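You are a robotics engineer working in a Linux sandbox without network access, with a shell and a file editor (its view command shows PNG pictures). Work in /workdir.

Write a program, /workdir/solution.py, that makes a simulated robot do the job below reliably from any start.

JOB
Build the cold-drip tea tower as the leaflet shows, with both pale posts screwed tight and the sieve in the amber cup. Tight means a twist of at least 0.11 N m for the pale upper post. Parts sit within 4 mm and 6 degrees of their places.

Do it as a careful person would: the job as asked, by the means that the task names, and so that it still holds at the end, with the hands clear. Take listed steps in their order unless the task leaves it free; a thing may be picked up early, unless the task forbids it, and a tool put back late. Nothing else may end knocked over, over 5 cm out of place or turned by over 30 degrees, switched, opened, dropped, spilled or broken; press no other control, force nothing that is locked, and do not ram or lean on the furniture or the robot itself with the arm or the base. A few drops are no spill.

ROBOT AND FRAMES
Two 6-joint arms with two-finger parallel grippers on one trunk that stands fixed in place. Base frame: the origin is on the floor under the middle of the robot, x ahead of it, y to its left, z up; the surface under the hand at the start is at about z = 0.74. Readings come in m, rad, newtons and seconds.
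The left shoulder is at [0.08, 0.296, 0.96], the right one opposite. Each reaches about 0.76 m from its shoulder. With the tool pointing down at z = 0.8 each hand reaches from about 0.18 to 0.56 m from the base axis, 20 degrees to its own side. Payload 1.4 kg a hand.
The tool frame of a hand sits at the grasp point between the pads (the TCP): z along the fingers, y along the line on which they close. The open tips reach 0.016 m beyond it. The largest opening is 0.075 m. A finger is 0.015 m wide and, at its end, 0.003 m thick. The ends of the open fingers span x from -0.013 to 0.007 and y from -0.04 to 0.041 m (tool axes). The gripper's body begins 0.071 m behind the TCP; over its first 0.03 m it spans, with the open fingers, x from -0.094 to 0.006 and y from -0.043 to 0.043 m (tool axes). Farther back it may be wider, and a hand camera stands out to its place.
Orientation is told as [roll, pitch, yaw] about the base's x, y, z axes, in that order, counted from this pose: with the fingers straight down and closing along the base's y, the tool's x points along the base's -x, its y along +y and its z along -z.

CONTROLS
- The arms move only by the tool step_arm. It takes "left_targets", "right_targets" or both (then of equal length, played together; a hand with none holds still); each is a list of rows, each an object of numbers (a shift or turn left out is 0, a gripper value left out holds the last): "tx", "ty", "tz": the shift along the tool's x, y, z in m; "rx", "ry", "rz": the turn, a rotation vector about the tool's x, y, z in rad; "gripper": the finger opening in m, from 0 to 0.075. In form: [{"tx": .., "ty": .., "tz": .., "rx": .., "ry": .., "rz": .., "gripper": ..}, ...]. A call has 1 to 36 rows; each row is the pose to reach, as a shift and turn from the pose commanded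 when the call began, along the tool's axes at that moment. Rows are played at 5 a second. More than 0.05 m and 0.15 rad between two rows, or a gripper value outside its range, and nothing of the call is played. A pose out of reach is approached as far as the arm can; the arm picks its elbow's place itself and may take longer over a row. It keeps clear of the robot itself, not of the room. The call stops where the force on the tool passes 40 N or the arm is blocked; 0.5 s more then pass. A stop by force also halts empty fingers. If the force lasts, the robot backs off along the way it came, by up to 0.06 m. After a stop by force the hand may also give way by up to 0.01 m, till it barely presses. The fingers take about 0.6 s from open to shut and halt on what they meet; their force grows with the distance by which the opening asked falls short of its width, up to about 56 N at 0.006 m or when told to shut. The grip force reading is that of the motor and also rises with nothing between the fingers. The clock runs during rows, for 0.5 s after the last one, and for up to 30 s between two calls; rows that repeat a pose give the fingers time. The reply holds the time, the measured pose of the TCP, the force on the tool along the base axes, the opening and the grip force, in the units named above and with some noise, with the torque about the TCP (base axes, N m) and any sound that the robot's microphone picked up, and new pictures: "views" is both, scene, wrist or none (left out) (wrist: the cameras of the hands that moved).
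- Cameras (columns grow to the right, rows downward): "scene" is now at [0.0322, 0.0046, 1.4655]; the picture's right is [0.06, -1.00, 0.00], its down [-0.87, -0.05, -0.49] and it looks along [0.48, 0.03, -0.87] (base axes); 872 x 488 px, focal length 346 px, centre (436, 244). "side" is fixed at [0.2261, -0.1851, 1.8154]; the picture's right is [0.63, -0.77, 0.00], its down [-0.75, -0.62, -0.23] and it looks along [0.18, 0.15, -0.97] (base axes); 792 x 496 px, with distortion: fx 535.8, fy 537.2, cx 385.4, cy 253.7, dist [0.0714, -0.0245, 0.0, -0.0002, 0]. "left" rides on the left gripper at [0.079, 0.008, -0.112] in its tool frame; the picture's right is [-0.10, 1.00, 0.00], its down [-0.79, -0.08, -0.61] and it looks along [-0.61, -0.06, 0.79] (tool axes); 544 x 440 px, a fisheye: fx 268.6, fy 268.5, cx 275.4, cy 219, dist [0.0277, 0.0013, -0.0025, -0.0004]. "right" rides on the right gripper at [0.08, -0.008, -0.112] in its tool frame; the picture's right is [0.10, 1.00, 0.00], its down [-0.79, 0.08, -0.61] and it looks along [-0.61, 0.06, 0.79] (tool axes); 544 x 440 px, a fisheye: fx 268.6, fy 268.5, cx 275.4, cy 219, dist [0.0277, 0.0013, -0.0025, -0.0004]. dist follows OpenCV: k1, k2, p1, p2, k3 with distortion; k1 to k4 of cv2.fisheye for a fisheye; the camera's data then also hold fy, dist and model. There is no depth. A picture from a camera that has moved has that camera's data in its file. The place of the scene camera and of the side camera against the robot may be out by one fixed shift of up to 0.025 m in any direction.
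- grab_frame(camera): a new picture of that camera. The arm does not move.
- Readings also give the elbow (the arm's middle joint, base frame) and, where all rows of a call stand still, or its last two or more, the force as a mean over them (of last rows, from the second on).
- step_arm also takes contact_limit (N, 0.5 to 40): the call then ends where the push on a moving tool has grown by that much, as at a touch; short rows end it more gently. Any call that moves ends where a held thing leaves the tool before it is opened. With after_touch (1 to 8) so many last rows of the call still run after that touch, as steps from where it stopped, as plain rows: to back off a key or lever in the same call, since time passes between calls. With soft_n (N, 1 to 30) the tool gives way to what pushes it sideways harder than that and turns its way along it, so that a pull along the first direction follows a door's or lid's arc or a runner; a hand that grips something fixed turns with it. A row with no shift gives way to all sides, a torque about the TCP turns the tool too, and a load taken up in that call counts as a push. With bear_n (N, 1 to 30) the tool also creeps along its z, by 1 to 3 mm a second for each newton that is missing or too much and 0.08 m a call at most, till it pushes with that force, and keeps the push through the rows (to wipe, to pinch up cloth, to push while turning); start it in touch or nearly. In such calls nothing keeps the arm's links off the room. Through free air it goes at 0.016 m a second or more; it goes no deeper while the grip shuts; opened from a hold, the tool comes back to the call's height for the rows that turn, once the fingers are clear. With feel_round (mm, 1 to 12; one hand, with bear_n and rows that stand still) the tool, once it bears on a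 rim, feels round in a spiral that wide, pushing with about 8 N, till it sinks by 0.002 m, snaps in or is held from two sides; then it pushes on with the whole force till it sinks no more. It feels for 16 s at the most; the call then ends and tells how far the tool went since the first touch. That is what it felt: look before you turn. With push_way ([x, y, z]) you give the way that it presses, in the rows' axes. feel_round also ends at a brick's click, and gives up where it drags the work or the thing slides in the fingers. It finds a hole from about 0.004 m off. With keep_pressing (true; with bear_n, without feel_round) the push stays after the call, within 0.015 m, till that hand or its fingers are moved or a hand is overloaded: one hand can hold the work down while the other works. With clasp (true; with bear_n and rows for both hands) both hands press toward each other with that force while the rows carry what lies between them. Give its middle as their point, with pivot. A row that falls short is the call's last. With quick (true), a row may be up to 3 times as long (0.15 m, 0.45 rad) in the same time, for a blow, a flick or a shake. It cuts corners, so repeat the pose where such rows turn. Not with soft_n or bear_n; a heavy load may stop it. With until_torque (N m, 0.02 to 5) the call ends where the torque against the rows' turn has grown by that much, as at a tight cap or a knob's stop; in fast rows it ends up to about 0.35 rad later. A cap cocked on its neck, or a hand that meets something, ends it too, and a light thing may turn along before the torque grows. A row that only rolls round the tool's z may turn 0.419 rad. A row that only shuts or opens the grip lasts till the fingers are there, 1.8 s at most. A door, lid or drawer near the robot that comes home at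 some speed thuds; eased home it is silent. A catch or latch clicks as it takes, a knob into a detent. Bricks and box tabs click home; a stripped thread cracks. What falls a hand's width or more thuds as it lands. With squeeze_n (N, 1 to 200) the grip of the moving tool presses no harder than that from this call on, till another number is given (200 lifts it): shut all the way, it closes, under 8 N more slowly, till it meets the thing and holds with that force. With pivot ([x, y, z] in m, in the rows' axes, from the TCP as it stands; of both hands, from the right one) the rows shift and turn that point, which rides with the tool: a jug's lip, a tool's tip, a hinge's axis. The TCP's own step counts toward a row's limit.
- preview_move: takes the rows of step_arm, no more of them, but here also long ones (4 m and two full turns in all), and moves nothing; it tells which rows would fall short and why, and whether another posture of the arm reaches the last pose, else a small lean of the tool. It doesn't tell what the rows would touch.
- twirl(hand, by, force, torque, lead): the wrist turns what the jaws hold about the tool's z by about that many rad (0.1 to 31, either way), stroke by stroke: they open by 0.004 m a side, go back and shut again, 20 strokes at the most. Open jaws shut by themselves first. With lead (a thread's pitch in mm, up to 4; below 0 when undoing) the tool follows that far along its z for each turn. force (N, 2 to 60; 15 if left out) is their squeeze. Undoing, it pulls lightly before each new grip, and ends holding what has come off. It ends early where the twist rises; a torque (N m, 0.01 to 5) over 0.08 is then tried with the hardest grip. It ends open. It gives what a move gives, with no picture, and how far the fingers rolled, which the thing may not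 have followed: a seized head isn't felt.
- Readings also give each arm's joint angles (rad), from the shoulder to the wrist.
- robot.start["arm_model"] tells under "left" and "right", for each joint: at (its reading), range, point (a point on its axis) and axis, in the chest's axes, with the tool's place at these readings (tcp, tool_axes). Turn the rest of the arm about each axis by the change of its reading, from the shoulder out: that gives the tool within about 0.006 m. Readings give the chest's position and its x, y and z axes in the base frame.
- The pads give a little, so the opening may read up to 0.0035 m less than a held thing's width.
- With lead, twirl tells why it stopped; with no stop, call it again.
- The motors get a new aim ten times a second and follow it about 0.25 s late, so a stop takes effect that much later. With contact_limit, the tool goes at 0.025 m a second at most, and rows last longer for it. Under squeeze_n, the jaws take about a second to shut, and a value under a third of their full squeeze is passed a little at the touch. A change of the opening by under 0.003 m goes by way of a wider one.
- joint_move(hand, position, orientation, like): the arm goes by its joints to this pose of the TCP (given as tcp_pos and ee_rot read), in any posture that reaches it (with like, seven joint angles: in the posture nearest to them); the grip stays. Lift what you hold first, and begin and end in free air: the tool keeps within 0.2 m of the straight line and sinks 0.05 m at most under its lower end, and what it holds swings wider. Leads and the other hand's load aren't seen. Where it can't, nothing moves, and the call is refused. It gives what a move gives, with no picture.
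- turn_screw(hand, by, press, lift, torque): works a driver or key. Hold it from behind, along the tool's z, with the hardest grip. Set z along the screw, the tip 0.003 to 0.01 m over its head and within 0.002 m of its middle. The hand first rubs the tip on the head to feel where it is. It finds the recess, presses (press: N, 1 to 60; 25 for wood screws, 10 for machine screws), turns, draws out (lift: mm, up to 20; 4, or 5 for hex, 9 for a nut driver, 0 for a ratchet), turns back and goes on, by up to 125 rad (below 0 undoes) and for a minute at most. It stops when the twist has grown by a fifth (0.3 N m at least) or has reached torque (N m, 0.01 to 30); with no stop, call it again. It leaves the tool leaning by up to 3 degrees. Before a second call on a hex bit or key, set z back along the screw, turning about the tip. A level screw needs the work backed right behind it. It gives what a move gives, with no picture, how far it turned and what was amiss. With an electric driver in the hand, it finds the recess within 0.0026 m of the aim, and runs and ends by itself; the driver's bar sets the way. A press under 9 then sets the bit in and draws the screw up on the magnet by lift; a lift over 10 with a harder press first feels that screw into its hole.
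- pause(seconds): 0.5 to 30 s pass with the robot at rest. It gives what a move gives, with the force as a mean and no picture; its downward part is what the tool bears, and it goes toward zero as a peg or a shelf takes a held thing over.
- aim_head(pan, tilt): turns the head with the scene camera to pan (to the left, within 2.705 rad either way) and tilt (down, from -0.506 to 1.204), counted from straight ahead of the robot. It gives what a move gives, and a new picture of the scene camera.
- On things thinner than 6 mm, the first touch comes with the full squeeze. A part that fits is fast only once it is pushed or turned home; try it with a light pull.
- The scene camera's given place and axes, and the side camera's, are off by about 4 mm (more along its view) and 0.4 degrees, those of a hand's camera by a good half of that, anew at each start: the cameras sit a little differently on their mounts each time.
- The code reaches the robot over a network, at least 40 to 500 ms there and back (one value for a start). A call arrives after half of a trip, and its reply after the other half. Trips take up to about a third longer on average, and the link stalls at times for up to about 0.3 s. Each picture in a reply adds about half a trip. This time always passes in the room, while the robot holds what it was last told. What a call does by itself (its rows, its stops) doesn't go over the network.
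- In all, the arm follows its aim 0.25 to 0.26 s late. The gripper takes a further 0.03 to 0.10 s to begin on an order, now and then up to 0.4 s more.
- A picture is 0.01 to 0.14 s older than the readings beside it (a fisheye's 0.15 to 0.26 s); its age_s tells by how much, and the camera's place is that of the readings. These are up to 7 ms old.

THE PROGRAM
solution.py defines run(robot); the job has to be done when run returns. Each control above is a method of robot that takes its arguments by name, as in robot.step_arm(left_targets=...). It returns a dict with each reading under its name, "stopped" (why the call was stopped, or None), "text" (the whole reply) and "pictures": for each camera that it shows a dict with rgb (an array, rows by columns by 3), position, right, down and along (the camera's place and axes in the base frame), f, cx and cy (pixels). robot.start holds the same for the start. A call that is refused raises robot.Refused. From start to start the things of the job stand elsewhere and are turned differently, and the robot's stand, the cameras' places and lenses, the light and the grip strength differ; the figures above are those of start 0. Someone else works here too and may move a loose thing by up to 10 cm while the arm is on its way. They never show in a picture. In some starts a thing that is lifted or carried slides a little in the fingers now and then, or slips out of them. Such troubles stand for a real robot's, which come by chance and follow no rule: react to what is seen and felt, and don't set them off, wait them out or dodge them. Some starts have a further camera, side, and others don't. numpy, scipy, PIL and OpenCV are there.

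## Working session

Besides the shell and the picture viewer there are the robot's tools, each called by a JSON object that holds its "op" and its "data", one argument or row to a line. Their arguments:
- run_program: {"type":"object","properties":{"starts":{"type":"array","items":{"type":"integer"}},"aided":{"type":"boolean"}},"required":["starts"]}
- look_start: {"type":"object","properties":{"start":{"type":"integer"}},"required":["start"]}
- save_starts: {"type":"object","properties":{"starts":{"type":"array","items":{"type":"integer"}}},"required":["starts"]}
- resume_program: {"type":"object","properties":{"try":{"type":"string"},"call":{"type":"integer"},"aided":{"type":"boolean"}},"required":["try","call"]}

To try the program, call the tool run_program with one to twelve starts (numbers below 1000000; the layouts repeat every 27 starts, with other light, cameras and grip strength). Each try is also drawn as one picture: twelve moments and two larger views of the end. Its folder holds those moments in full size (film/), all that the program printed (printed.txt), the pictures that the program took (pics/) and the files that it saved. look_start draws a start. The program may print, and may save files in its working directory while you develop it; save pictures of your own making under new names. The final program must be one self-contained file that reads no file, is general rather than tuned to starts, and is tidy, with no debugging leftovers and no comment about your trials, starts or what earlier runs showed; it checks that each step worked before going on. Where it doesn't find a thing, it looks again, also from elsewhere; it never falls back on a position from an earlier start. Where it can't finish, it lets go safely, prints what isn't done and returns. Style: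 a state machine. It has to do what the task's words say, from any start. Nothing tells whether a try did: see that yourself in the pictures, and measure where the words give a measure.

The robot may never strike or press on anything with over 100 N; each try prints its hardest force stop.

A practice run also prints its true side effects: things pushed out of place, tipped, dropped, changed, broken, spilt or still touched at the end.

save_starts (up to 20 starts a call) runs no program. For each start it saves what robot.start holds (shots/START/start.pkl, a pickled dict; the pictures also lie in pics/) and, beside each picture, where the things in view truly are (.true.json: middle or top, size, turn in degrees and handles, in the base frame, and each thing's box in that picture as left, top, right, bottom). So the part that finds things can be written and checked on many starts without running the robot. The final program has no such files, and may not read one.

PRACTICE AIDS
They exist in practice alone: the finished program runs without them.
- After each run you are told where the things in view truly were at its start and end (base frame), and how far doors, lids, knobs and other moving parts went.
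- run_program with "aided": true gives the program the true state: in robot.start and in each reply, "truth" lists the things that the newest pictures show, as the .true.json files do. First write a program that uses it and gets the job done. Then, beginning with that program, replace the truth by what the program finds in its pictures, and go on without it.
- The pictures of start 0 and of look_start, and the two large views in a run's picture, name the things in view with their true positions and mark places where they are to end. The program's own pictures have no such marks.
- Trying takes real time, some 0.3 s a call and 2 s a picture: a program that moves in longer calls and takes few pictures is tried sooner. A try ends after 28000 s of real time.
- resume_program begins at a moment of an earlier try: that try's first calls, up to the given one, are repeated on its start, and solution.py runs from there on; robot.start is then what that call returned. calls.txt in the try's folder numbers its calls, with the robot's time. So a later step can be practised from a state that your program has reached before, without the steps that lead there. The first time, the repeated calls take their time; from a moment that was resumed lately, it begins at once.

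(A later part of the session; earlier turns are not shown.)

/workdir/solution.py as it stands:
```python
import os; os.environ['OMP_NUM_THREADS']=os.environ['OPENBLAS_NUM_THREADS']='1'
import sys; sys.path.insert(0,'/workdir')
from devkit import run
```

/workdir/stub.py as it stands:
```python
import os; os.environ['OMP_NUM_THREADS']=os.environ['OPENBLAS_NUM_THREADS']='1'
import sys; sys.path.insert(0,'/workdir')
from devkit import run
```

```bash
cd /workdir; cat leaflets.py | head -20; cat devrun.py | head -60; (python3 fake.py 1 2 3 4 5 6 7 8 9 10 11 12 > tmp/fk1.txt 2>&1 &) ; python3 fake.py 13 14 15 16 17 19 20 21 22 24 25 26 > tmp/fk2.txt 2>&1; sleep 20; cat tmp/fk1.txt tmp/fk2.txt | cut -c1-260
```

```text
LEAF={0:(.81,-.151,-75),1:(.802,-.121,-95),2:(.812,-.16,-86),4:(.758,-.229,-86),6:(.751,-.133,-87),7:(.676,.003,-86),8:(.779,-.221,-104),10:(.812,-.239,-98),13:(.757,.029,-83),14:(.765,-.125,-95),15:(.687,-.212,-86),9:(.805,-.179,-99),16:(.686,-.193,-95),22:(.779,-.144,-91)}
# development run support (aided start, recording)
from dev import *
from f_motion import *
import glob,os
cv2.setNumThreads(1)
KIND={'tower plinth':PLINTH,'post board':BOARD,'glassware board':BOARD,'dark lower post':DARK_POST,'pale upper post':PALE_POST,'wooden yoke':YOKE,'glass beaker':BEAKER,'amber brewing cup':CUP,'steel sieve':SIEVE,'blue water flask':FLASK,'wooden flask lid':LID,'tower leaflet':LEAFLET}
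def true_pose(t):
    if t['tilt']>20 and 'flask' in t['name'] and 'lid' not in t['name']: return FLASK_POSES.get(tuple(t['centre']),shift(*t['centre'])@turn(2,t['yaw']*DEG)@turn(0,t['tilt']*DEG)@shift(z=-.0365))
    return shift(*t['centre'][:2],t['foot_top_z'][0])@turn(2,t['yaw']*DEG)
FLASK_POSES={}
def layout(k):
    tr={}
    for f in glob.glob(f'/workdir/shots/{k%27}/pics/*.true.json'):
        for t in json.load(open(f))['things']: tr[t['name'],tuple(t['centre'])]=t
    return list(tr.values())
def aided_scene(start,k,loose=1.0):
    sc=Scene(start); L=layout(k)
    if not any('leaflet' in t['name'] for t in L):
        b=[t for t in L if t['name']=='glassware board'][0]; L.append(dict(name='tower leaflet',centre=[b['centre'][0]+.31,b['centre'][1]+.07,0],foot_top_z=[.74],yaw=-90,tilt=0))
    for t in sorted(L,key=lambda t:list(KIND).index(t['name'])):
        s=KIND[t['name']]
        b=sc.add(s.name,s).put(true_pose(t),spread(.5,.2,.05,.5) if s is PLINTH else spread(loose,.3,.1,loose))
        if s is BOARD:
            c=RACK if 'post' in t['name'] else STAND; sc.add(c.name,c).put(b.world(),spread(0,0,0,0),b)
    return sc
def named(sc,*names): return [t for n in names for t in sc.placed() if t.name==n]
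class Rec:
    """robot proxy that records replies and pictures"""
    def __init__(s,robot): s.robot=robot; s.start=robot.start; s.Refused=robot.Refused; s.log=[]; s.shots=[]; s.r=robot.start; s.tag=''
    def __getattr__(s,name):
        def f(**kw):
            r=getattr(s.robot,name)(**kw); lite={k:v for k,v in r.items() if k not in('pictures','truth','text')}
            if name=='grab_frame': s.shots.append(dict(cam=kw['camera'],tag=s.tag,pic=r['pictures'][kw['camera']],r=s.r,n=len(s.log),truth=r.get('truth')))
            else: s.r=lite
            s.log.append((name,kw,lite)); return r
        return f
    def save(s): pickle.dump(dict(shots=s.shots,log=s.log,start=s.start),open('data.pkl','wb'))
def start_no(): return int(os.getcwd().split('start')[-1])
1 left 0 t872 cpu22 l-0.4 l-0.5 l-0.4 l-0.5 l-0.5 l-0.4 l-1.9 l-1.5 l-0.9 r-1.4 l-0.5 ['left 0.0937 90 60', 'left 0.503 90 60'] []
2 left 0 t846 cpu21 l-0.5 l-0.4 l-0.4 l-0.4 l-0.4 l-0.4 r-1.0 r-0.7 l-0.5 l-0.5 l-0.4 ['left 0.466 90 45', 'left 0.501 90 45'] []
3 left 0 t829 cpu20 r-0.4 l-0.4 l-0.4 l-0.4 l-0.4 l-0.4 r-0.5 r-0.4 l-0.5 r-0.5 l-0.5 ['left 0.501 90 45', 'right 0.709 135 30'] []
4 left 0 t811 cpu20 r-0.4 l-0.4 l-0.4 l-0.4 l-0.4 l-0.4 r-0.5 r-0.4 l-0.9 r-0.5 r-0.5 ['left 0.485 90 45', 'left 0.484 180 15'] []
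5 left 0 t830 cpu20 r-0.5 l-0.4 l-0.4 l-0.4 l-0.4 l-0.4 r-0.9 r-0.4 l-0.5 l-0.5 r-0.4 ['left 0.483 90 45', 'left 0.603 180 15'] []
6 left 0 t850 cpu24 l-0.4 l-0.4 l-0.4 l-0.4 l-0.4 l-0.4 l-0.9 l-0.4 l-0.8 r-0.5 r-0.5 ['right 0.492 90 60', 'left 0.505 90 60'] []
7 left 0 t818 cpu22 l-0.4 l-0.5 l-0.5 l-0.4 l-0.4 l-0.4 l-0.8 l-0.4 l-0.8 r-0.6 l-0.8 ['left 0.893 180 0', 'left 0.983 225 0'] []
8 left 0 t852 cpu21 l-0.5 l-0.4 l-0.5 l-0.5 l-0.4 l-0.7 r-0.9 r-0.5 l-0.8 r-0.7 l-0.9 ['left 0.488 90 60', 'right 0.205 90 75'] []
9 left 0 t833 cpu19 r-0.4 l-0.4 l-0.4 l-0.5 l-0.4 l-0.4 r-0.7 r-0.7 l-0.7 r-0.5 r-0.4 ['left 0.502 90 60', 'left 0.494 90 60'] []
10 left 0 t840 cpu19 r-0.5 l-0.4 l-0.5 l-0.6 l-0.4 r-0.6 r-0.8 r-0.5 l-1.4 r-0.9 r-0.8 ['left 0.487 90 60', 'right 0.43 90 60'] []
11 left 0 t843 cpu16 r-0.4 l-0.4 l-0.4 r-1.0 l-0.5 l-0.4 r-0.9 r-0.4 l-2.8 r-0.5 r-0.7 ['right 0.747 135 60', 'left 0.502 90 60'] []
12 left 0 t922 cpu20 r-0.4 l-0.4 l-0.4 l-0.4 l-0.4 l-0.4 r-1.7 r-0.9 l-1.1 r-0.6 l-0.4 ['left 0.498 90 60', 'left -0.186 45 60'] []
13 left 0 t861 cpu21 l-0.5 l-0.4 l-0.4 l-0.4 l-0.4 l-0.4 l-0.5 l-0.5 l-0.7 l-0.5 l-0.4 ['left 0.453 90 45', 'left 0.504 90 45'] []
14 left 0 t821 cpu22 l-0.3 l-0.4 l-0.4 l-0.4 l-0.4 l-0.4 l-0.9 r-0.4 l-1.0 r-0.6 r-0.5 ['left 0.504 90 45', 'left 0.835 180 0'] []
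15 left 0 t915 cpu19 r-0.4 l-0.4 l-0.4 l-0.4 l-0.5 l-0.4 r-0.8 r-0.4 l-2.8* l-0.5 r-1.4 r-0.5 ['right 0.493 90 60', 'left 0.496 90 45'] []
16 left 0 t806 cpu20 r-0.4 l-0.4 l-0.4 l-0.4 l-0.4 l-0.4 r-0.6 r-1.2 l-0.8 r-0.5 r-0.5 ['right 0.495 90 45', 'left 0.541 180 15'] []
17 left 0 t843 cpu23 r-0.7 l-0.4 l-0.4 l-0.4 l-0.4 l-0.4 r-0.9 r-0.4 r-0.5 r-0.5 r-0.5 ['right 0.724 135 60', 'left 0.5 90 60'] []
19 left 0 t862 cpu20 l-0.4 l-0.5 l-0.5 l-0.5 l-0.5 l-0.4 l-0.8 l-1.9 l-0.6 l-0.5 l-0.8 ['left 0.254 90 45', 'left 0.505 90 60'] []
20 left 0 t850 cpu20 l-0.5 l-0.5 l-0.5 l-0.7 l-0.5 l-0.8 r-0.9 r-0.9 l-2.0 l-1.0 r-1.0 ['left 0.425 90 60', 'right 0.0122 90 75'] []
21 left 0 t907 cpu27 l-0.4 l-0.4 l-0.4 l-0.4 l-0.4 l-0.4 r-1.6* r-1.1 l-0.4 l-0.8 r-0.5 l-1.9 ['left 0.501 90 45', 'right 0.488 90 60'] []
22 left 0 t896 cpu22 r-1.3 l-0.4 l-0.4 l-0.4 l-0.4 l-0.4 r-0.8 r-0.5 l-0.6 r-0.5 r-0.7 ['right 0.492 90 45', 'left -0.215 45 60'] []
24 left 0 t863 cpu22 l-0.4 l-0.4 l-0.4 l-0.4 l-0.4 l-0.4 r-0.8 r-0.4 l-0.8 r-1.2 l-0.5 ['left 0.463 90 45', 'left 0.502 90 45'] []
25 left 0 t869 cpu24 l-0.4 l-0.4 l-0.4 l-0.4 l-0.4 l-0.4 r-1.5 l-0.4 l-0.6 l-0.5 l-0.5 ['left 0.447 90 45', 'left 0.503 90 45'] []
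26 left 0 t789 cpu22 r-1.1 l-0.5 l-0.4 l-0.4 l-0.4 l-0.4 r-0.9 r-0.4 l-0.9 r-0.5 r-0.4 ['left 0.86 180 0', 'left 0.565 180 15'] []
```

```bash
cd /workdir; sed -i 's/22:(.779/18:(.815,-.211,-95),22:(.779/' leaflets.py; python3 fake.py 18 | cut -c1-200; cmp stub.py solution.py; cp -r mod mod_1310
```

```text
18 left 0 t852 cpu20 r-0.4 l-0.4 l-0.4 l-0.5 l-0.4 l-0.4 l-1.3 r-0.4 l-0.8 r-0.5 r-0.6 ['right 0.495 135 30', 'right 0.314 90 30'] []
```

{"op": "run_program", "data": {
  "starts": [62,64,74,77,80,69],
  "aided": true
}}

```text
start 62: the program ran to its end; ended at 1221 s after 681 calls; force stops 0; side effects: none; picture: runs/024_start62/film.png
truly, at the start (base frame, m): tower plinth middle [0.549, 0.006, 0.755], turned 98.0 degrees; dark lower post middle [0.511, 0.362, 0.811], turned -89.0 degrees; dark lower post middle [0.513, 0.302, 0.811], turned -89.0 degrees; wooden yoke middle [0.387, 0.229, 0.754], turned -89.0 degrees; wooden yoke middle [0.448, 0.301, 0.754], turned -89.0 degrees; glass beaker middle [0.329, -0.134, 0.769], turned -13.0 degrees; amber brewing cup middle [0.44, -0.303, 0.778], turned -82.0 degrees; steel sieve middle [0.589, -0.326, 0.765], turned -82.0 degrees; blue water flask middle [0.44, -0.389, 0.787], turned -26.0 degrees; wooden flask lid middle [0.356, 0.027, 0.754], turned 8.0 degrees; pale upper post middle [0.514, 0.232, 0.795], turned 91.0 degrees; pale upper post middle [0.516, 0.172, 0.795], turned 91.0 degrees; glassware board middle [0.466, -0.258, 0.75], turned -90.0 degrees; post board middle [0.448, 0.266, 0.753], turned -89.0 degrees
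truly, at the end (base frame, m): tower plinth middle [0.549, 0.006, 0.755], turned 98.0 degrees; dark lower post middle [0.558, -0.056, 0.81], turned -83.0 degrees; dark lower post middle [0.54, 0.067, 0.81], turned -84.0 degrees; wooden yoke middle [0.549, 0.005, 0.942], turned -82.0 degrees; wooden yoke middle [0.549, 0.005, 0.852], turned -81.0 degrees; glass beaker middle [0.55, 0.006, 0.795], turned 19.0 degrees; amber brewing cup middle [0.549, 0.005, 0.866], turned -22.0 degrees; steel sieve middle [0.55, 0.005, 0.887], turned -38.0 degrees; blue water flask middle [0.549, 0.006, 0.961], turned 82.0 degrees; wooden flask lid middle [0.55, 0.006, 1.005], turned 41.0 degrees; pale upper post middle [0.54, 0.067, 0.905], turned 51.0 degrees; pale upper post middle [0.558, -0.056, 0.905], turned 55.0 degrees; post board middle [0.448, 0.266, 0.753], turned -89.0 degrees; glassware board middle [0.466, -0.258, 0.75], turned -90.0 degrees
done: beaker
done: first dark post
done: second dark post
done: lower yoke
done: first pale post
done: second pale post
done: amber cup
done: sieve
done: upper yoke
done: blue flask
done: lid

start 64: the program ran to its end; ended at 1267 s after 688 calls; force stops 0; side effects: none; picture: runs/024_start64/film.png
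truly, at the start (base frame, m): tower plinth middle [0.554, -0.019, 0.755], turned 107.0 degrees; dark lower post middle [0.529, 0.334, 0.811], turned -94.0 degrees; dark lower post middle [0.524, 0.274, 0.811], turned -94.0 degrees; wooden yoke middle [0.375, -0.078, 0.746], turned 174.0 degrees; wooden yoke middle [0.412, 0.215, 0.754], turned 95.0 degrees; glass beaker middle [0.626, -0.318, 0.769], turned -119.0 degrees; amber brewing cup middle [0.39, -0.394, 0.778], turned -93.0 degrees; steel sieve middle [0.404, -0.326, 0.773], turned 7.0 degrees; blue water flask middle [0.575, -0.144, 0.771], turned -26.0 degrees; wooden flask lid middle [0.325, -0.229, 0.754], turned 32.0 degrees; pale upper post middle [0.519, 0.204, 0.795], turned 86.0 degrees; pale upper post middle [0.514, 0.144, 0.795], turned 86.0 degrees; glassware board middle [0.466, -0.308, 0.75], turned -90.0 degrees; post board middle [0.456, 0.244, 0.753], turned -94.0 degrees
truly, at the end (base frame, m): tower plinth middle [0.554, -0.019, 0.755], turned 107.0 degrees; dark lower post middle [0.572, -0.078, 0.81], turned -75.0 degrees; dark lower post middle [0.536, 0.04, 0.81], turned -75.0 degrees; wooden yoke middle [0.555, -0.019, 0.942], turned 107.0 degrees; wooden yoke middle [0.554, -0.02, 0.852], turned 107.0 degrees; glass beaker middle [0.553, -0.018, 0.795], turned -69.0 degrees; amber brewing cup middle [0.554, -0.02, 0.866], turned -117.0 degrees; steel sieve middle [0.555, -0.02, 0.887], turned -25.0 degrees; blue water flask middle [0.555, -0.018, 0.961], turned -106.0 degrees; wooden flask lid middle [0.555, -0.018, 1.005], turned -10.0 degrees; pale upper post middle [0.536, 0.04, 0.905], turned 45.0 degrees; pale upper post middle [0.572, -0.078, 0.905], turned 49.0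 degrees; glassware board middle [0.466, -0.308, 0.75], turned -90.0 degrees; post board middle [0.456, 0.244, 0.753], turned -94.0 degrees
done: beaker
done: first dark post
done: second dark post
done: lower yoke
done: first pale post
done: second pale post
done: amber cup
done: sieve
done: upper yoke
done: blue flask
done: lid

start 74: the program ran to its end; ended at 1322 s after 716 calls; force stops 0; side effects: none; picture: runs/024_start74/film.png
truly, at the start (base frame, m): tower plinth middle [0.578, 0.009, 0.755], turned 79.0 degrees; dark lower post middle [0.56, 0.369, 0.811], turned -86.0 degrees; dark lower post middle [0.564, 0.309, 0.811], turned -86.0 degrees; wooden yoke middle [0.442, 0.335, 0.756], turned -165.0 degrees; wooden yoke middle [0.503, 0.455, 0.746], turned 0.0 degrees; glass beaker middle [0.383, 0.022, 0.769], turned -158.0 degrees; amber brewing cup middle [0.468, -0.269, 0.778], turned 101.0 degrees; steel sieve middle [0.656, -0.198, 0.765], turned 55.0 degrees; blue water flask middle [0.55, -0.165, 0.784], turned 101.0 degrees; wooden flask lid middle [0.453, -0.347, 0.762], turned -174.0 degrees; pale upper post middle [0.569, 0.239, 0.795], turned 94.0 degrees; pale upper post middle [0.573, 0.179, 0.795], turned 94.0 degrees; glassware board middle [0.5, -0.249, 0.75], turned -96.0 degrees; post board middle [0.501, 0.269, 0.753], turned -86.0 degrees
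truly, at the end (base frame, m): tower plinth middle [0.578, 0.009, 0.755], turned 79.0 degrees; dark lower post middle [0.566, -0.052, 0.81], turned -102.0 degrees; dark lower post middle [0.59, 0.07, 0.81], turned -102.0 degrees; wooden yoke middle [0.578, 0.008, 0.852], turned 80.0 degrees; wooden yoke middle [0.578, 0.009, 0.942], turned -101.0 degrees; glass beaker middle [0.579, 0.009, 0.795], turned 160.0 degrees; amber brewing cup middle [0.579, 0.008, 0.866], turned 127.0 degrees; steel sieve middle [0.578, 0.009, 0.887], turned 27.0 degrees; blue water flask middle [0.579, 0.009, 0.961], turned 172.0 degrees; wooden flask lid middle [0.579, 0.009, 1.005], turned 176.0 degrees; pale upper post middle [0.59, 0.07, 0.905], turned 48.0 degrees; pale upper post middle [0.566, -0.052, 0.905], turned -10.0 degrees; glassware board middle [0.5, -0.249, 0.75], turned -96.0 degrees; post board middle [0.501, 0.269, 0.753], turned -86.0 degrees
done: beaker
done: first dark post
done: second dark post
done: lower yoke
done: first pale post
done: second pale post
done: amber cup
done: sieve
done: upper yoke
done: blue flask
done: lid

start 77: the program ran to its end; ended at 1033 s after 523 calls; force stops 0; side effects: none; picture: runs/024_start77/film.png
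truly, at the start (base frame, m): tower plinth middle [0.431, 0.021, 0.755], turned -49.0 degrees; dark lower post middle [0.556, 0.377, 0.811], turned -100.0 degrees; dark lower post middle [0.546, 0.318, 0.811], turned -100.0 degrees; wooden yoke middle [0.409, 0.27, 0.754], turned -100.0 degrees; wooden yoke middle [0.482, 0.329, 0.754], turned -100.0 degrees; glass beaker middle [0.55, -0.438, 0.769], turned 14.0 degrees; amber brewing cup middle [0.707, 0.02, 0.77], turned -37.0 degrees; steel sieve middle [0.35, -0.154, 0.765], turned 131.0 degrees; blue water flask middle [0.661, -0.24, 0.776], turned 71.0 degrees; wooden flask lid middle [0.447, -0.33, 0.762], turned -163.0 degrees; pale upper post middle [0.534, 0.249, 0.795], turned 80.0 degrees; pale upper post middle [0.524, 0.189, 0.795], turned 80.0 degrees; glassware board middle [0.516, -0.258, 0.75], turned -90.0 degrees; post board middle [0.476, 0.294, 0.753], turned -100.0 degrees
truly, at the end (base frame, m): tower plinth middle [0.431, 0.021, 0.755], turned -49.0 degrees; dark lower post middle [0.39, 0.068, 0.81], turned -141.0 degrees; dark lower post middle [0.472, -0.026, 0.81], turned -141.0 degrees; wooden yoke middle [0.409, 0.27, 0.754], turned -100.0 degrees; wooden yoke middle [0.431, 0.021, 0.852], turned -49.0 degrees; glass beaker middle [0.431, 0.021, 0.795], turned 59.0 degrees; amber brewing cup middle [0.707, 0.02, 0.77], turned -37.0 degrees; steel sieve middle [0.35, -0.154, 0.765], turned 131.0 degrees; blue water flask middle [0.661, -0.24, 0.776], turned 71.0 degrees; wooden flask lid middle [0.447, -0.33, 0.762], turned -163.0 degrees; pale upper post middle [0.39, 0.068, 0.905], turned 39.0 degrees; pale upper post middle [0.472, -0.026, 0.905], turned 42.0 degrees; post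 board middle [0.476, 0.294, 0.753], turned -100.0 degrees; glassware board middle [0.516, -0.258, 0.75], turned -90.0 degrees
done: beaker
done: first dark post
done: second dark post
done: lower yoke
done: first pale post
done: second pale post
trouble: no grasp brings the amber cup to its place
trouble: no grasp brings the amber cup to its place
trouble: no grasp brings the amber cup to its place
trouble: no grasp brings the amber cup to its place
trouble: no grasp brings the amber cup to its place
trouble: no grasp brings the amber cup to its place
trouble: no grasp brings the amber cup to its place
trouble: no grasp brings the amber cup to its place
trouble: no grasp brings the amber cup to its place
trouble: no grasp brings the amber cup to its place
trouble: no grasp brings the amber cup to its place
trouble: no grasp brings the amber cup to its place
trouble: no grasp brings the amber cup to its place
not done: amber cup, sieve, upper yoke, blue flask, lid (no grasp brings the amber cup to its place)
trouble: no grasp brings the amber cup to its place

start 80: the program ran to its end; ended at 1187 s after 602 calls; force stops 0; side effects: none; picture: runs/024_start80/film.png
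truly, at the start (base frame, m): tower plinth middle [0.258, 0.052, 0.755], turned -180.0 degrees; dark lower post middle [0.411, 0.401, 0.811], turned -90.0 degrees; dark lower post middle [0.411, 0.341, 0.811], turned -90.0 degrees; wooden yoke middle [0.283, 0.271, 0.754], turned -90.0 degrees; wooden yoke middle [0.454, 0.103, 0.746], turned 175.0 degrees; glass beaker middle [0.201, -0.055, 0.769], turned -74.0 degrees; amber brewing cup middle [0.539, -0.023, 0.77], turned -89.0 degrees; steel sieve middle [0.506, -0.119, 0.765], turned -108.0 degrees; blue water flask middle [0.395, -0.445, 0.776], turned 155.0 degrees; wooden flask lid middle [0.301, -0.086, 0.754], turned -44.0 degrees; pale upper post middle [0.41, 0.271, 0.795], turned 90.0 degrees; pale upper post middle [0.41, 0.211, 0.795], turned 90.0 degrees; post board middle [0.345, 0.306, 0.753], turned -90.0 degrees; glassware board middle [0.342, -0.281, 0.75], turned -90.0 degrees
truly, at the end (base frame, m): tower plinth middle [0.258, 0.052, 0.755], turned -180.0 degrees; dark lower post middle [0.32, 0.052, 0.81], turned 178.0 degrees; dark lower post middle [0.196, 0.052, 0.81], turned -2.0 degrees; wooden yoke middle [0.258, 0.053, 0.942], turned 0.0 degrees; wooden yoke middle [0.258, 0.052, 0.852], turned -180.0 degrees; glass beaker middle [0.257, 0.053, 0.795], turned -102.0 degrees; amber brewing cup middle [0.257, 0.051, 0.866], turned -135.0 degrees; steel sieve middle [0.258, 0.051, 0.887], turned -35.0 degrees; blue water flask middle [0.258, 0.054, 0.961], turned -73.0 degrees; wooden flask lid middle [0.259, 0.054, 1.005], turned -92.0 degrees; pale upper post middle [0.196, 0.052, 0.905], turned 75.0 degrees; pale upper post middle [0.32, 0.052, 0.905], turned 71.0 degrees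; post board middle [0.345, 0.306, 0.753], turned -90.0 degrees; glassware board middle [0.342, -0.281, 0.75], turned -90.0 degrees
done: beaker
done: first dark post
done: second dark post
done: lower yoke
done: first pale post
done: second pale post
done: amber cup
done: sieve
done: upper yoke
done: blue flask
done: lid

start 69: the program ran to its end; ended at 1438 s after 722 calls; force stops 0; side effects: none; picture: runs/024_start69/film.png
truly, at the start (base frame, m): tower plinth middle [0.427, -0.036, 0.755], turned -67.0 degrees; dark lower post middle [0.431, 0.327, 0.811], turned -90.0 degrees; dark lower post middle [0.431, 0.267, 0.811], turned -90.0 degrees; wooden yoke middle [0.191, 0.177, 0.746], turned 108.0 degrees; wooden yoke middle [0.366, 0.267, 0.754], turned -90.0 degrees; glass beaker middle [0.262, -0.369, 0.777], turned -77.0 degrees; amber brewing cup middle [0.514, -0.232, 0.77], turned -125.0 degrees; steel sieve middle [0.523, -0.45, 0.765], turned 68.0 degrees; blue water flask middle [0.205, -0.115, 0.768], turned 86.0 degrees; wooden flask lid middle [0.367, -0.469, 0.756], turned -88.0 degrees; pale upper post middle [0.431, 0.197, 0.795], turned 90.0 degrees; pale upper post middle [0.431, 0.137, 0.795], turned 90.0 degrees; glassware board middle [0.308, -0.313, 0.75], turned -81.0 degrees; post board middle [0.366, 0.232, 0.753], turned -90.0 degrees; tower leaflet middle [0.687, -0.212, 0.873], turned -86.0 degrees
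truly, at the end (base frame, m): tower plinth middle [0.427, -0.036, 0.755], turned -67.0 degrees; dark lower post middle [0.451, -0.093, 0.81], turned -69.0 degrees; dark lower post middle [0.403, 0.021, 0.81], turned -159.0 degrees; wooden yoke middle [0.426, -0.035, 0.942], turned -67.0 degrees; wooden yoke middle [0.426, -0.036, 0.852], turned -67.0 degrees; glass beaker middle [0.426, -0.035, 0.795], turned -50.0 degrees; amber brewing cup middle [0.427, -0.036, 0.866], turned -132.0 degrees; steel sieve middle [0.426, -0.036, 0.887], turned 113.0 degrees; blue water flask middle [0.205, -0.115, 0.768], turned 86.0 degrees; wooden flask lid middle [0.367, -0.469, 0.756], turned -88.0 degrees; pale upper post middle [0.403, 0.021, 0.905], turned 80.0 degrees; pale upper post middle [0.451, -0.093, 0.905], turned 25.0 degrees; glassware board middle [0.308, -0.313, 0.75], turned -81.0 degrees; post board middle [0.366, 0.232, 0.753], turned -90.0 degrees
done: beaker
done: first dark post
done: second dark post
done: lower yoke
done: first pale post
done: second pale post
done: amber cup
done: sieve
done: upper yoke
trouble: no grasp brings the blue flask to its place
trouble: no grasp brings the blue flask to its place
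trouble: no grasp brings the blue flask to its place
trouble: no grasp brings the blue flask to its place
trouble: no grasp brings the blue flask to its place
trouble: no grasp brings the blue flask to its place
trouble: no grasp brings the blue flask to its place
trouble: no grasp brings the blue flask to its place
trouble: no grasp brings the blue flask to its place
trouble: no grasp brings the blue flask to its place
trouble: no grasp brings the blue flask to its place
trouble: no grasp brings the blue flask to its place
trouble: no grasp brings the blue flask to its place
not done: blue flask, lid (no grasp brings the blue flask to its place)
trouble: no grasp brings the blue flask to its place
```

```bash
cd /workdir; for s in 62 64 74 77 80 69; do echo == $s; grep -h "TRUTH\|again\|END\|KEY\| stop " runs/024_start$s/log.txt | grep -v "torque\|again amber\|again blue" | cut -c1-170 | head -14; done; grep -h " feed" runs/024_start62/log.txt | cut -c1-260
```

```text
== 62
c648 p166 t1165 again plinth 0.0342
c681 p176 t1221 END cpu 271 rss 396
== 64
c688 p175 t1267 END cpu 274 rss 392
== 74
c362 p85 t667 TRUTH pale upper post [0.591 0.072 0.941] off 119 tilt 1 yaw 63
c566 p131 t1096 TRUTH wooden yoke [0.333 0.098 0.770] off 261 tilt 1 yaw -61
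c716 p177 t1322 END cpu 251 rss 392
== 77
c14 p5 t48 again beaker 0.27
c130 p37 t211 TRUTH dark lower post [0.391 0.071 0.848] off 125 tilt 2 yaw -139
c306 p80 t550 TRUTH dark lower post [0.390 0.068 0.810] off 4.12 tilt 0 yaw -139
c334 p87 t587 TRUTH pale upper post [0.390 0.067 0.937] off 122 tilt 1 yaw 57
c523 p156 t1033 END cpu 312 rss 392
== 80
c602 p165 t1187 END cpu 264 rss 392
== 69
c549 p143 t1032 TRUTH wooden yoke [0.476 0.235 0.857] off 135 tilt 26 yaw -120
c550 p143 t1035 TRUTH wooden yoke [0.567 0.155 0.779] off 144 tilt 1 yaw -93
c582 p152 t1073 TRUTH wooden yoke [0.570 0.161 0.746] off 4.24 tilt 0 yaw -92
c722 p217 t1438 END cpu 512 rss 392
c49 p16 t122 feed -1.6,1.5,7.7/9.2 -0.1,-0.2,7.3/8.7 0.5,-0.1,5.4/6.7 -0.1,-0.4,3.6/4.7 0.5,-0.9,1.8/2.7 0.6,0.0,0.7/0.8 0.7,-0.1,0.6/0.1
c95 p30 t191 feed -1.2,0.5,18.4/20.0 -1.5,0.7,16.6/18.5 -0.5,0.5,16.5/17.8 0.3,0.3,14.3/15.8 -0.1,-0.9,12.4/13.8 -0.1,-1.1,8.5/8.8 0.4,-0.9,4.4/3.8 0.4,-0.7,0.8/-0.6
c144 p44 t255 feed -0.6,0.6,20.7/21.1 -0.9,-0.2,19.1/19.1 -0.6,0.2,16.4/17.1 0.3,0.2,14.6/15.1 0.5,0.8,13.7/13.1 0.3,0.0,13.1/11.1 2.1,-1.9,9.8/8.1 1.9,-2.0,7.2/4.8 2.3,-1.3,5.4/2.2 2.2,-1.4,3.7/0.4 2.3,-1.4,2.6/-1.3 2.4,-1.5,1.7/-2.4
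c192 p58 t329 feed -1.0,0.7,27.1/28.8 -0.0,-0.0,25.8/27.3 1.3,-0.0,25.3/25.3 1.1,-0.7,24.3/23.9 -0.3,-0.2,20.5/22.5 0.3,0.1,17.3/17.5 0.1,-0.1,12.7/12.5 -0.1,-0.1,8.2/7.7 -0.1,-0.4,4.0/3.2 0.2,-0.3,0.9/-0.7
c236 p72 t394 feed -0.8,-1.5,9.3/10.6 -0.2,-0.2,8.6/10.0 0.2,0.5,7.6/8.0 -0.7,0.0,6.1/6.0 -0.1,-0.6,4.1/4.0 -0.2,-0.2,0.3/-0.1
c346 p94 t645 feed -2.1,0.8,10.4/11.3 0.4,-0.3,9.0/10.8 0.4,-0.4,8.8/8.8 0.3,0.4,6.3/6.8 0.3,0.6,5.3/4.8 -0.1,0.2,3.0/2.8 -0.2,-0.2,1.6/-0.2
c460 p116 t908 feed -1.7,-1.7,24.1/25.1 0.3,-0.3,24.6/24.6 0.2,0.3,21.9/22.6 0.7,-0.3,21.2/20.6 1.2,0.0,19.5/18.6 -0.7,0.1,17.3/17.1 -0.4,0.1,13.0/12.3 -0.4,0.3,9.0/8.0 0.2,-0.1,4.6/4.0 -0.3,0.4,0.3/-0.4
c527 p130 t989 feed -0.3,-0.2,35.9/34.8 -0.7,0.5,34.4/32.8 -0.4,-0.1,32.6/30.8 0.2,0.0,31.3/28.8 -0.0,0.1,30.1/26.8 -0.6,-0.2,27.5/25.1 0.5,-0.1,26.4/22.5 0.3,-0.2,25.5/21.4 0.2,-0.1,24.6/20.5 0.3,-0.1,23.6/19.6 0.2,0.2,22.5/18.6 -0.1,-0.1,21.2/17.5 0.7,-0.2,2
c577 p144 t1058 feed -0.8,0.5,18.5/17.5 -0.4,-1.2,18.6/15.5 0.1,0.2,16.1/14.1 0.7,0.6,15.6/12.1 0.2,-0.4,13.8/10.6 -0.2,0.5,11.2/8.8 -0.6,-0.1,8.5/6.2 -0.4,-0.2,6.5/3.5 0.0,-0.2,5.5/1.5 -0.4,0.5,3.2/0.5 0.1,-0.3,2.6/-1.8 0.4,0.2,2.1/-2.4
c626 p158 t1132 feed -0.5,-0.6,26.1/23.6 0.2,0.0,26.1/21.6 -0.0,0.2,26.1/20.8 -0.5,-0.2,23.2/20.5 0.6,0.3,23.3/18.5 0.2,0.1,21.2/18.0 -1.0,-0.3,16.1/16.2 0.3,-0.6,12.3/11.2 -0.0,-0.4,7.4/7.3 0.2,-0.8,2.0/2.4 -0.7,-0.0,0.6/0.4
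c671 p172 t1202 feed 0.4,0.2,9.5/10.2 -0.3,0.3,7.6/8.2 -0.0,-0.2,6.3/6.2 0.4,-0.3,2.6/4.2 2.3,-0.9,0.9/1.7 2.9,-1.3,0.8/0.8 2.8,-1.8,0.9/0.0
```

```bash
cd /workdir; for s in 62 64 74 77 80 69; do echo == $s; grep -h " seated" runs/024_start$s/log.txt | cut -d' ' -f5- | tr -d '\n' | sed 's/True/T/g; s/False/F/g; s/ mm / | /g; s/ deg//g'; echo; done; grep -h "find amber\|find blue" runs/024_start77/log.txt | head -5;  grep -h "find blue" runs/024_start69/log.txt | head -6
```

```text
== 62
(T T) [0.7 -0.1 0.5 | -0.1 0.3 0.5](T T) [-0.4 0.2 0.1 | 0.5 -0.6 -0.4](T T) [0.2 0.4 1.5 | 0.9 -1.8 0.1](T T T) [-0.3 -0.5 0.9 | -0.2 0.2 -0.4](T T) [-0.0 -0.1 -0.0 | 0.1 -0.1 0.3](T T) [-0.1 0.1 -0.2 | 0.6 0.0 -0.3](T T) [-0.3 -0.4 0.1 | -0.7 -0.1 -0.2](T T) [1.0 0.2 8.6 | 0.2 0.4 0.1](T T T) [0.8 0.1 3.3 | -0.1 0.3 0.1](T T) [-0.5 0.1 1.0 | -0.7 1.3 -0.7](T T) [0.3 -0.7 0.3 | -0.6 -0.6 1.8]
== 64
(T T) [0.0 0.8 0.7 | 0.5 0.5 0.1](T T) [0.4 -0.3 3.5 | 0.5 -1.0 -0.3](T T) [-0.3 -0.2 0.6 | -0.3 0.5 -0.0](T T T) [0.9 -0.6 2.9 | 0.0 0.0 -0.0](T T) [0.2 0.1 -0.1 | -0.2 0.1 -0.3](T T) [-0.0 -0.1 -0.2 | -0.3 0.1 -0.1](T T) [-0.2 0.3 0.4 | 0.5 0.3 0.1](T T) [0.1 0.7 0.5 | -0.1 -0.1 -0.1](T T T) [0.1 -0.3 1.1 | 0.3 0.1 0.1](T T) [0.3 0.4 0.7 | -0.4 0.3 0.3](T T) [0.1 -0.9 1.9 | -1.2 0.5 0.3]
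== 74
(T T) [0.1 -0.7 0.7 | 0.2 0.3 0.2](T T) [-0.7 -0.3 -0.1 | 0.7 -0.1 -0.2](T T) [-0.2 1.9 2.2 | 1.2 0.2 -0.0](T T T) [-0.1 0.1 8.8 | 0.5 0.1 -0.0](T T T) [0.2 0.3 0.7 | -0.3 0.1 -0.2](T T) [-0.1 0.1 -0.2 | 0.0 0.4 -0.3](T T) [0.1 0.2 -0.3 | 0.0 0.0 -0.0](T T) [0.0 0.3 0.1 | -0.0 0.1 0.2](T T) [-0.7 1.0 1.7 | 0.4 -0.2 0.2](T T) [0.2 -0.9 1.0 | 0.2 0.2 -0.2](T T T) [-0.2 -0.0 0.4 | 0.1 0.1 -0.3](T T) [0.0 -0.5 0.3 | 0.1 -0.1 -0.3](T T) [-0.8 -0.0 0.3 | 0.3 0.5 -0.2]
== 77
(T T) [-0.3 0.1 0.4 | 0.6 -0.4 0.0](T T) [-0.7 -0.3 3.2 | -0.2 -0.1 0.3](T T) [-0.1 0.1 -0.1 | -0.3 -0.2 -0.3](T T T) [0.8 0.6 0.8 | 0.4 0.2 -0.2](T T) [-0.2 -0.5 -0.0 | -0.5 -0.1 -0.2](T T) [0.1 -0.3 0.4 | -0.4 0.2 0.7]
== 80
(T T) [2.7 -0.4 -0.3 | 0.3 -3.0 0.5](T T) [-1.7 0.4 -0.7 | 0.5 1.3 0.1](T T) [-0.4 0.3 -0.1 | 0.5 0.4 -0.0](T T T) [-0.3 0.8 1.2 | 0.5 0.4 0.3](T T) [-0.6 0.3 0.3 | 0.3 -0.6 0.7](T T) [0.5 0.5 0.8 | 0.4 -0.3 0.3](T T) [-0.5 0.5 0.2 | 0.1 0.2 0.1](T T) [-0.7 -0.4 0.3 | 0.3 0.4 -0.6](T T T) [-0.0 -0.8 0.2 | 0.1 -0.2 -0.1](T T) [-0.3 -0.1 0.3 | 0.0 -0.3 -0.1](T T) [0.2 0.6 0.4 | -0.6 -0.1 -0.4]
== 69
(T T) [-0.1 -0.2 0.8 | -0.4 0.9 -0.1](T T) [-0.1 0.2 -0.2 | -0.0 -0.4 0.1](T T) [0.2 -0.1 0.2 | 0.6 0.2 -0.4](T T T) [-0.3 0.5 0.6 | 0.1 0.0 0.0](T T) [-0.9 -0.0 1.0 | 0.7 -0.0 -0.7](T T) [-0.1 0.3 -0.2 | 0.3 -0.4 -0.1](T T) [-0.5 0.1 -0.1 | -0.0 -0.1 -0.1](T T) [0.4 0.6 1.3 | 1.1 -0.1 -0.5](F T) [-0.2 -0.1 -0.9 | 0.3 0.7 0.4](T T T) [-0.9 -0.3 0.8 | -0.1 0.0 0.3]
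c7 p0 t8 find blue flask 0.675 True ([0.670 -0.239 0.775] 0.184)
c7 p0 t8 find amber cup 0.703 True ([0.714 0.021 0.770] 0.0488)
c432 p104 t814 find amber cup 0.709 True ([0.730 0.026 0.769] 0.353)
c440 p108 t830 find amber cup 0.711 True ([0.730 0.026 0.768] 0.425)
c447 p112 t847 find amber cup 0.712 True ([0.730 0.026 0.768] 0.406)
c7 p0 t9 find blue flask 0.518 False ([0.208 -0.109 0.766] 89.4)
c13 p3 t49 find blue flask 0.568 True ([0.212 -0.114 0.768] 89.4)
c627 p162 t1128 find blue flask 0.457 True ([0.210 -0.111 0.769] 90.2)
c634 p166 t1154 find blue flask 0.45 False False
c640 p169 t1186 find blue flask 0.608 True ([0.211 -0.112 0.768] 89.4)
c647 p173 t1210 find blue flask 0.598 True ([0.211 -0.111 0.768] 89.3)
```

```bash
cd /workdir; cat an20.py; ls runs/024_start77/ck | sort -n | tr '\n' ' '; sed -n '/c42[0-9]/,/c450/p' runs/024_start77/log.txt | cut -c1-200 | head -30
```

```text
# belief vs truth in checkpoints
from devkit import *
import glob
def load(run,n): return restore(f'{run}/ck/{n}.pkl',None)
def truth_of(k):
    L=layout(k); out=[]
    for t in L:
        s=KIND[t['name']]; out.append((s,np.array(t['centre']),t))
    return out
if __name__=='__main__':
    run=sys.argv[1]; k=int(run.split('start')[1]); TR=truth_of(k)
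    for n in map(int,sys.argv[2:]):
        job=load(run,n); sc=job.scene; b=sc.belief; print('ck',n)
        for t in sc.placed():
            c=[x for x in TR if x[0] is t.shape]
            if not c or t.shape is LEAFLET: continue
            m=middle(t.shape,t.world()); x=min(c,key=lambda x:norm(x[1]-m)); e=(m-x[1])/MM
            A=adjoint(np.eye(3),-t.world()[:3,3])@t.motion(); S=np.sqrt(np.diag(A@b.cov@A.T))
            if norm(e)<30: print(f'  {t.name:11s} err',e.round(1),'sig',(S[:3]/MM).round(1),'yaw err %.1f sig %.2f'%(wrap(heading(t.world())-x[2]['yaw']*DEG,np.pi)/DEG,S[5]/DEG) if t.shape in(PLINTH,BOARD,YOKE) else '')
        for h in job.hands:
            print(' ',h.side,'off',b.mean[h.offset]/DEG,'+-',np.sqrt(np.diag(b.cov)[h.offset])/DEG,'sag',b.mean[h.sag]/DEG,'play',b.mean[h.play]/DEG)
            print('      cam',fmt(b.mean[h.camera.slot]),fmt(np.sqrt(np.diag(b.cov)[h.camera.slot])))
        print('  head',fmt(b.mean[sc.head.slot]),fmt(np.sqrt(np.diag(b.cov)[sc.head.slot])))
0.pkl 3.pkl 7.pkl 9.pkl 26.pkl 48.pkl 51.pkl 53.pkl 70.pkl 107.pkl 110.pkl 112.pkl 129.pkl 151.pkl 154.pkl 156.pkl 173.pkl 203.pkl 206.pkl 208.pkl 225.pkl 246.pkl 249.pkl 314.pkl 316.pkl 333.pkl 356.pkl 359.pkl 424.pkl 426.pkl 428.pkl 432.pkl 434.pkl 436.pkl 440.pkl 442.pkl 443.pkl 447.pkl 449.pkl 450.pkl 454.pkl 456.pkl 457.pkl 461.pkl 463.pkl 464.pkl 468.pkl 470.pkl 471.pkl 475.pkl 477.pkl 478.pkl 482.pkl 484.pkl 485.pkl 489.pkl 491.pkl 492.pkl 496.pkl 498.pkl 499.pkl 503.pkl 505.pkl 506.pkl 510.pkl 512.pkl 513.pkl 517.pkl 519.pkl c424 p103 t807 post True True [1.0 -1.1 109.3 mm -0.2 0.0 -3.3 deg]
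c424 p103 t807 STATE CHOOSE amber cup
c426 p104 t809 plan left -inf 0 0.053 False
c426 p104 t809 TROUBLE Trouble('no grasp brings the amber cup to its place')
c426 p104 t809 STATE RECOVER amber cup
c428 p104 t813 STATE SURVEY amber cup
c432 p104 t814 find amber cup 0.709 True ([0.730 0.026 0.769] 0.353)
c432 p107 t814 doubted () cpu 179
c432 p107 t814 STATE CHOOSE amber cup
c434 p108 t824 plan left -inf 0 0.053 False
c434 p108 t824 TROUBLE Trouble('no grasp brings the amber cup to its place')
c434 p108 t824 STATE RECOVER amber cup
c436 p108 t829 STATE SURVEY amber cup
c440 p108 t830 find amber cup 0.711 True ([0.730 0.026 0.768] 0.425)
c440 p111 t830 doubted () cpu 190
c440 p111 t830 STATE CHOOSE amber cup
c442 p112 t842 plan left -inf 0 0.053 False
c442 p112 t842 TROUBLE Trouble('no grasp brings the amber cup to its place')
c442 p112 t842 STATE RECOVER amber cup
c443 p112 t846 STATE SURVEY amber cup
c447 p112 t847 find amber cup 0.712 True ([0.730 0.026 0.768] 0.406)
c447 p115 t847 doubted () cpu 202
c447 p115 t847 STATE CHOOSE amber cup
c449 p116 t859 plan left -inf 0 0.053 False
c449 p116 t859 TROUBLE Trouble('no grasp brings the amber cup to its place')
c449 p116 t859 STATE RECOVER amber cup
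c450 p116 t863 STATE SURVEY amber cup
```

```bash
cd /workdir; python3 an20.py 024_start77 9 112 426 2>&1 | grep -v "board\|pale\|yoke" | cut -c1-190; for s in 62 64 74 80 69; do n=$(ls runs/024_start$s/ck | sort -n | tail -1 | cut -d. -f1); python3 an20.py 024_start$s $n | grep "plinth\|head"; done
```

```text
ck 9
  plinth      err [6.8 1.4 0.1] sig [2.3 3.3 0.2] yaw err 0.3 sig 0.33
  dark post   err [6.2 2.1 0.6] sig [2.8 3.5 0.5] 
  dark post   err [6.6 2.6 0.5] sig [3.  3.5 0.5] 
  blue flask  err [ 8.2  1.7 -0.6] sig [2.8 3.7 0.3] 
  amber cup   err [7.  2.5 0.1] sig [2.4 3.8 0.4] 
  beaker      err [ 7.8  1.2 -0.9] sig [3.4 3.5 0.4] 
  sieve       err [ 6.4  1.1 -0.2] sig [2.5 3.3 0.3] 
  lid         err [ 7.8  1.2 -2.2] sig [3.  3.4 0.4] 
  left off [ 2.4  -2.01  0.74 -1.68  0.4  -4.83] +- [0.7  0.83 0.72 0.5  0.44 0.72] sag [ 0.01 -0.01 -0.04] play [ 0.04 -0.02 -0.05 -0.15  0.22 -0.04]
      cam [-2.3 0.4 -5.0 mm -0.4 0.2 -0.1 deg] [0.3 0.5 0.4 mm 0.1 0.1 0.2 deg]
  right off [-3.49 -2.71  1.8  -3.3   2.    2.94] +- [0.8  0.82 0.7  0.54 0.46 0.8 ] sag [ 0.01 -0.01 -0.06] play [-0.04 -0.02 -0.05 -0.22 -0.08  0.01]
      cam [0.6 1.6 2.1 mm -0.3 -0.1 -0.1 deg] [0.3 0.5 0.4 mm 0.1 0.1 0.2 deg]
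  head [12.6 -10.2 -2.8 mm 0.2 -0.5 0.8 deg] [2.4 3.8 1.4 mm 0.1 0.1 0.3 deg]
ck 112
  plinth      err [22.2  3.  -0.1] sig [0.5 0.7 0.1] yaw err 0.3 sig 0.11
  dark post   err [20.4  4.2 -0.4] sig [0.9 0.9 0.2] 
  blue flask  err [24.6  3.6  0.4] sig [0.7 1.1 0.2] 
  amber cup   err [22.4  4.8  0.2] sig [0.7 1.1 0.2] 
  sieve       err [23.7  1.8 -0.9] sig [0.5 0.6 0.2] 
  lid         err [25.1  1.6 -1.1] sig [0.7 0.7 0.2] 
  left off [-0.09 -0.22 -0.41 -3.56  1.66 -2.01] +- [0.13 0.14 0.18 0.38 0.24 0.21] sag [-0.02 -0.22 -0.5 ] play [-0.2   0.22 -0.13 -0.09  0.47 -0.21]
      cam [-2.2 0.3 -4.9 mm -0.4 0.2 -0.1 deg] [0.2 0.4 0.4 mm 0.1 0.1 0.1 deg]
  right off [-0.21 -0.04 -0.4  -4.52  1.05  0.65] +- [0.13 0.13 0.18 0.35 0.23 0.22] sag [-0.08 -0.06 -0.48] play [ 0.04 -0.12  0.08  0.33 -0.37  0.22]
      cam [0.7 2.7 2.3 mm 0.1 -0.1 0.2 deg] [0.2 0.4 0.3 mm 0.1 0.1 0.2 deg]
  head [30.4 -7.6 -0.5 mm -0.0 -0.3 1.0 deg] [1.0 0.9 0.7 mm 0.1 0.1 0.1 deg]
ck 426
  plinth      err [22.1  3.2 -0.3] sig [0.4 0.5 0.1] yaw err 0.5 sig 0.07
  blue flask  err [24.2  4.7  0.4] sig [0.5 0.7 0.2] 
  amber cup   err [21.5  5.7  0.1] sig [0.5 0.8 0.2] 
  sieve       err [23.4  2.7 -0.8] sig [0.4 0.5 0.2] 
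  lid         err [25.   2.8 -1.2] sig [0.5 0.5 0.2] 
  left off [-0.14 -0.11 -0.29 -4.12  1.87 -2.22] +- [0.09 0.09 0.13 0.28 0.19 0.18] sag [-0.02 -0.14 -0.35] play [-0.02  0.12  0.   -0.03  0.05 -0.03]
      cam [-2.2 0.2 -5.1 mm -0.4 0.2 -0.1 deg] [0.2 0.3 0.3 mm 0.1 0.1 0.1 deg]
  right off [-0.07 -0.39 -0.18 -4.69  0.63  0.49] +- [0.1  0.11 0.15 0.32 0.23 0.21] sag [-0.05 -0.13 -0.29] play [ 0.   -0.    0.06 -0.   -0.   -0.  ]
      cam [0.6 2.3 2.8 mm -0.1 -0.2 0.1 deg] [0.2 0.3 0.3 mm 0.1 0.1 0.1 deg]
  head [29.9 -6.9 -2.3 mm -0.0 -0.3 1.0 deg] [0.9 0.8 0.7 mm 0.0 0.1 0.1 deg]
  plinth      err [-4.6 -7.   0.1] sig [0.4 0.5 0.2] yaw err -0.7 sig 0.13
  head [2.0 5.3 8.9 mm 0.2 -0.2 -1.0 deg] [0.8 1.1 0.7 mm 0.1 0.1 0.1 deg]
  plinth      err [-7.  -6.8 -0.2] sig [0.3 0.5 0.1] yaw err -0.5 sig 0.10
  head [0.8 14.9 1.8 mm -0.1 0.3 -0.7 deg] [0.6 0.8 0.5 mm 0.0 0.1 0.0 deg]
  plinth      err [-13.6  -7.4  -0.1] sig [0.4 0.5 0.1] yaw err -1.0 sig 0.12
  head [-13.8 -13.0 5.2 mm 0.1 0.3 -1.0 deg] [0.9 1.1 0.7 mm 0.1 0.1 0.1 deg]
  plinth      err [-9.2  3.2  1. ] sig [0.5 0.4 0.1] yaw err 1.2 sig 0.23
  head [-20.6 -6.8 -3.6 mm -0.2 0.2 1.3 deg] [0.9 0.8 0.6 mm 0.0 0.1 0.0 deg]
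  plinth      err [ 3.5 10.5 -0.3] sig [0.3 0.4 0.1] yaw err 1.6 sig 0.05
  head [-5.4 7.0 0.7 mm 0.2 -0.1 1.5 deg] [0.8 0.6 0.5 mm 0.0 0.1 0.0 deg]
```

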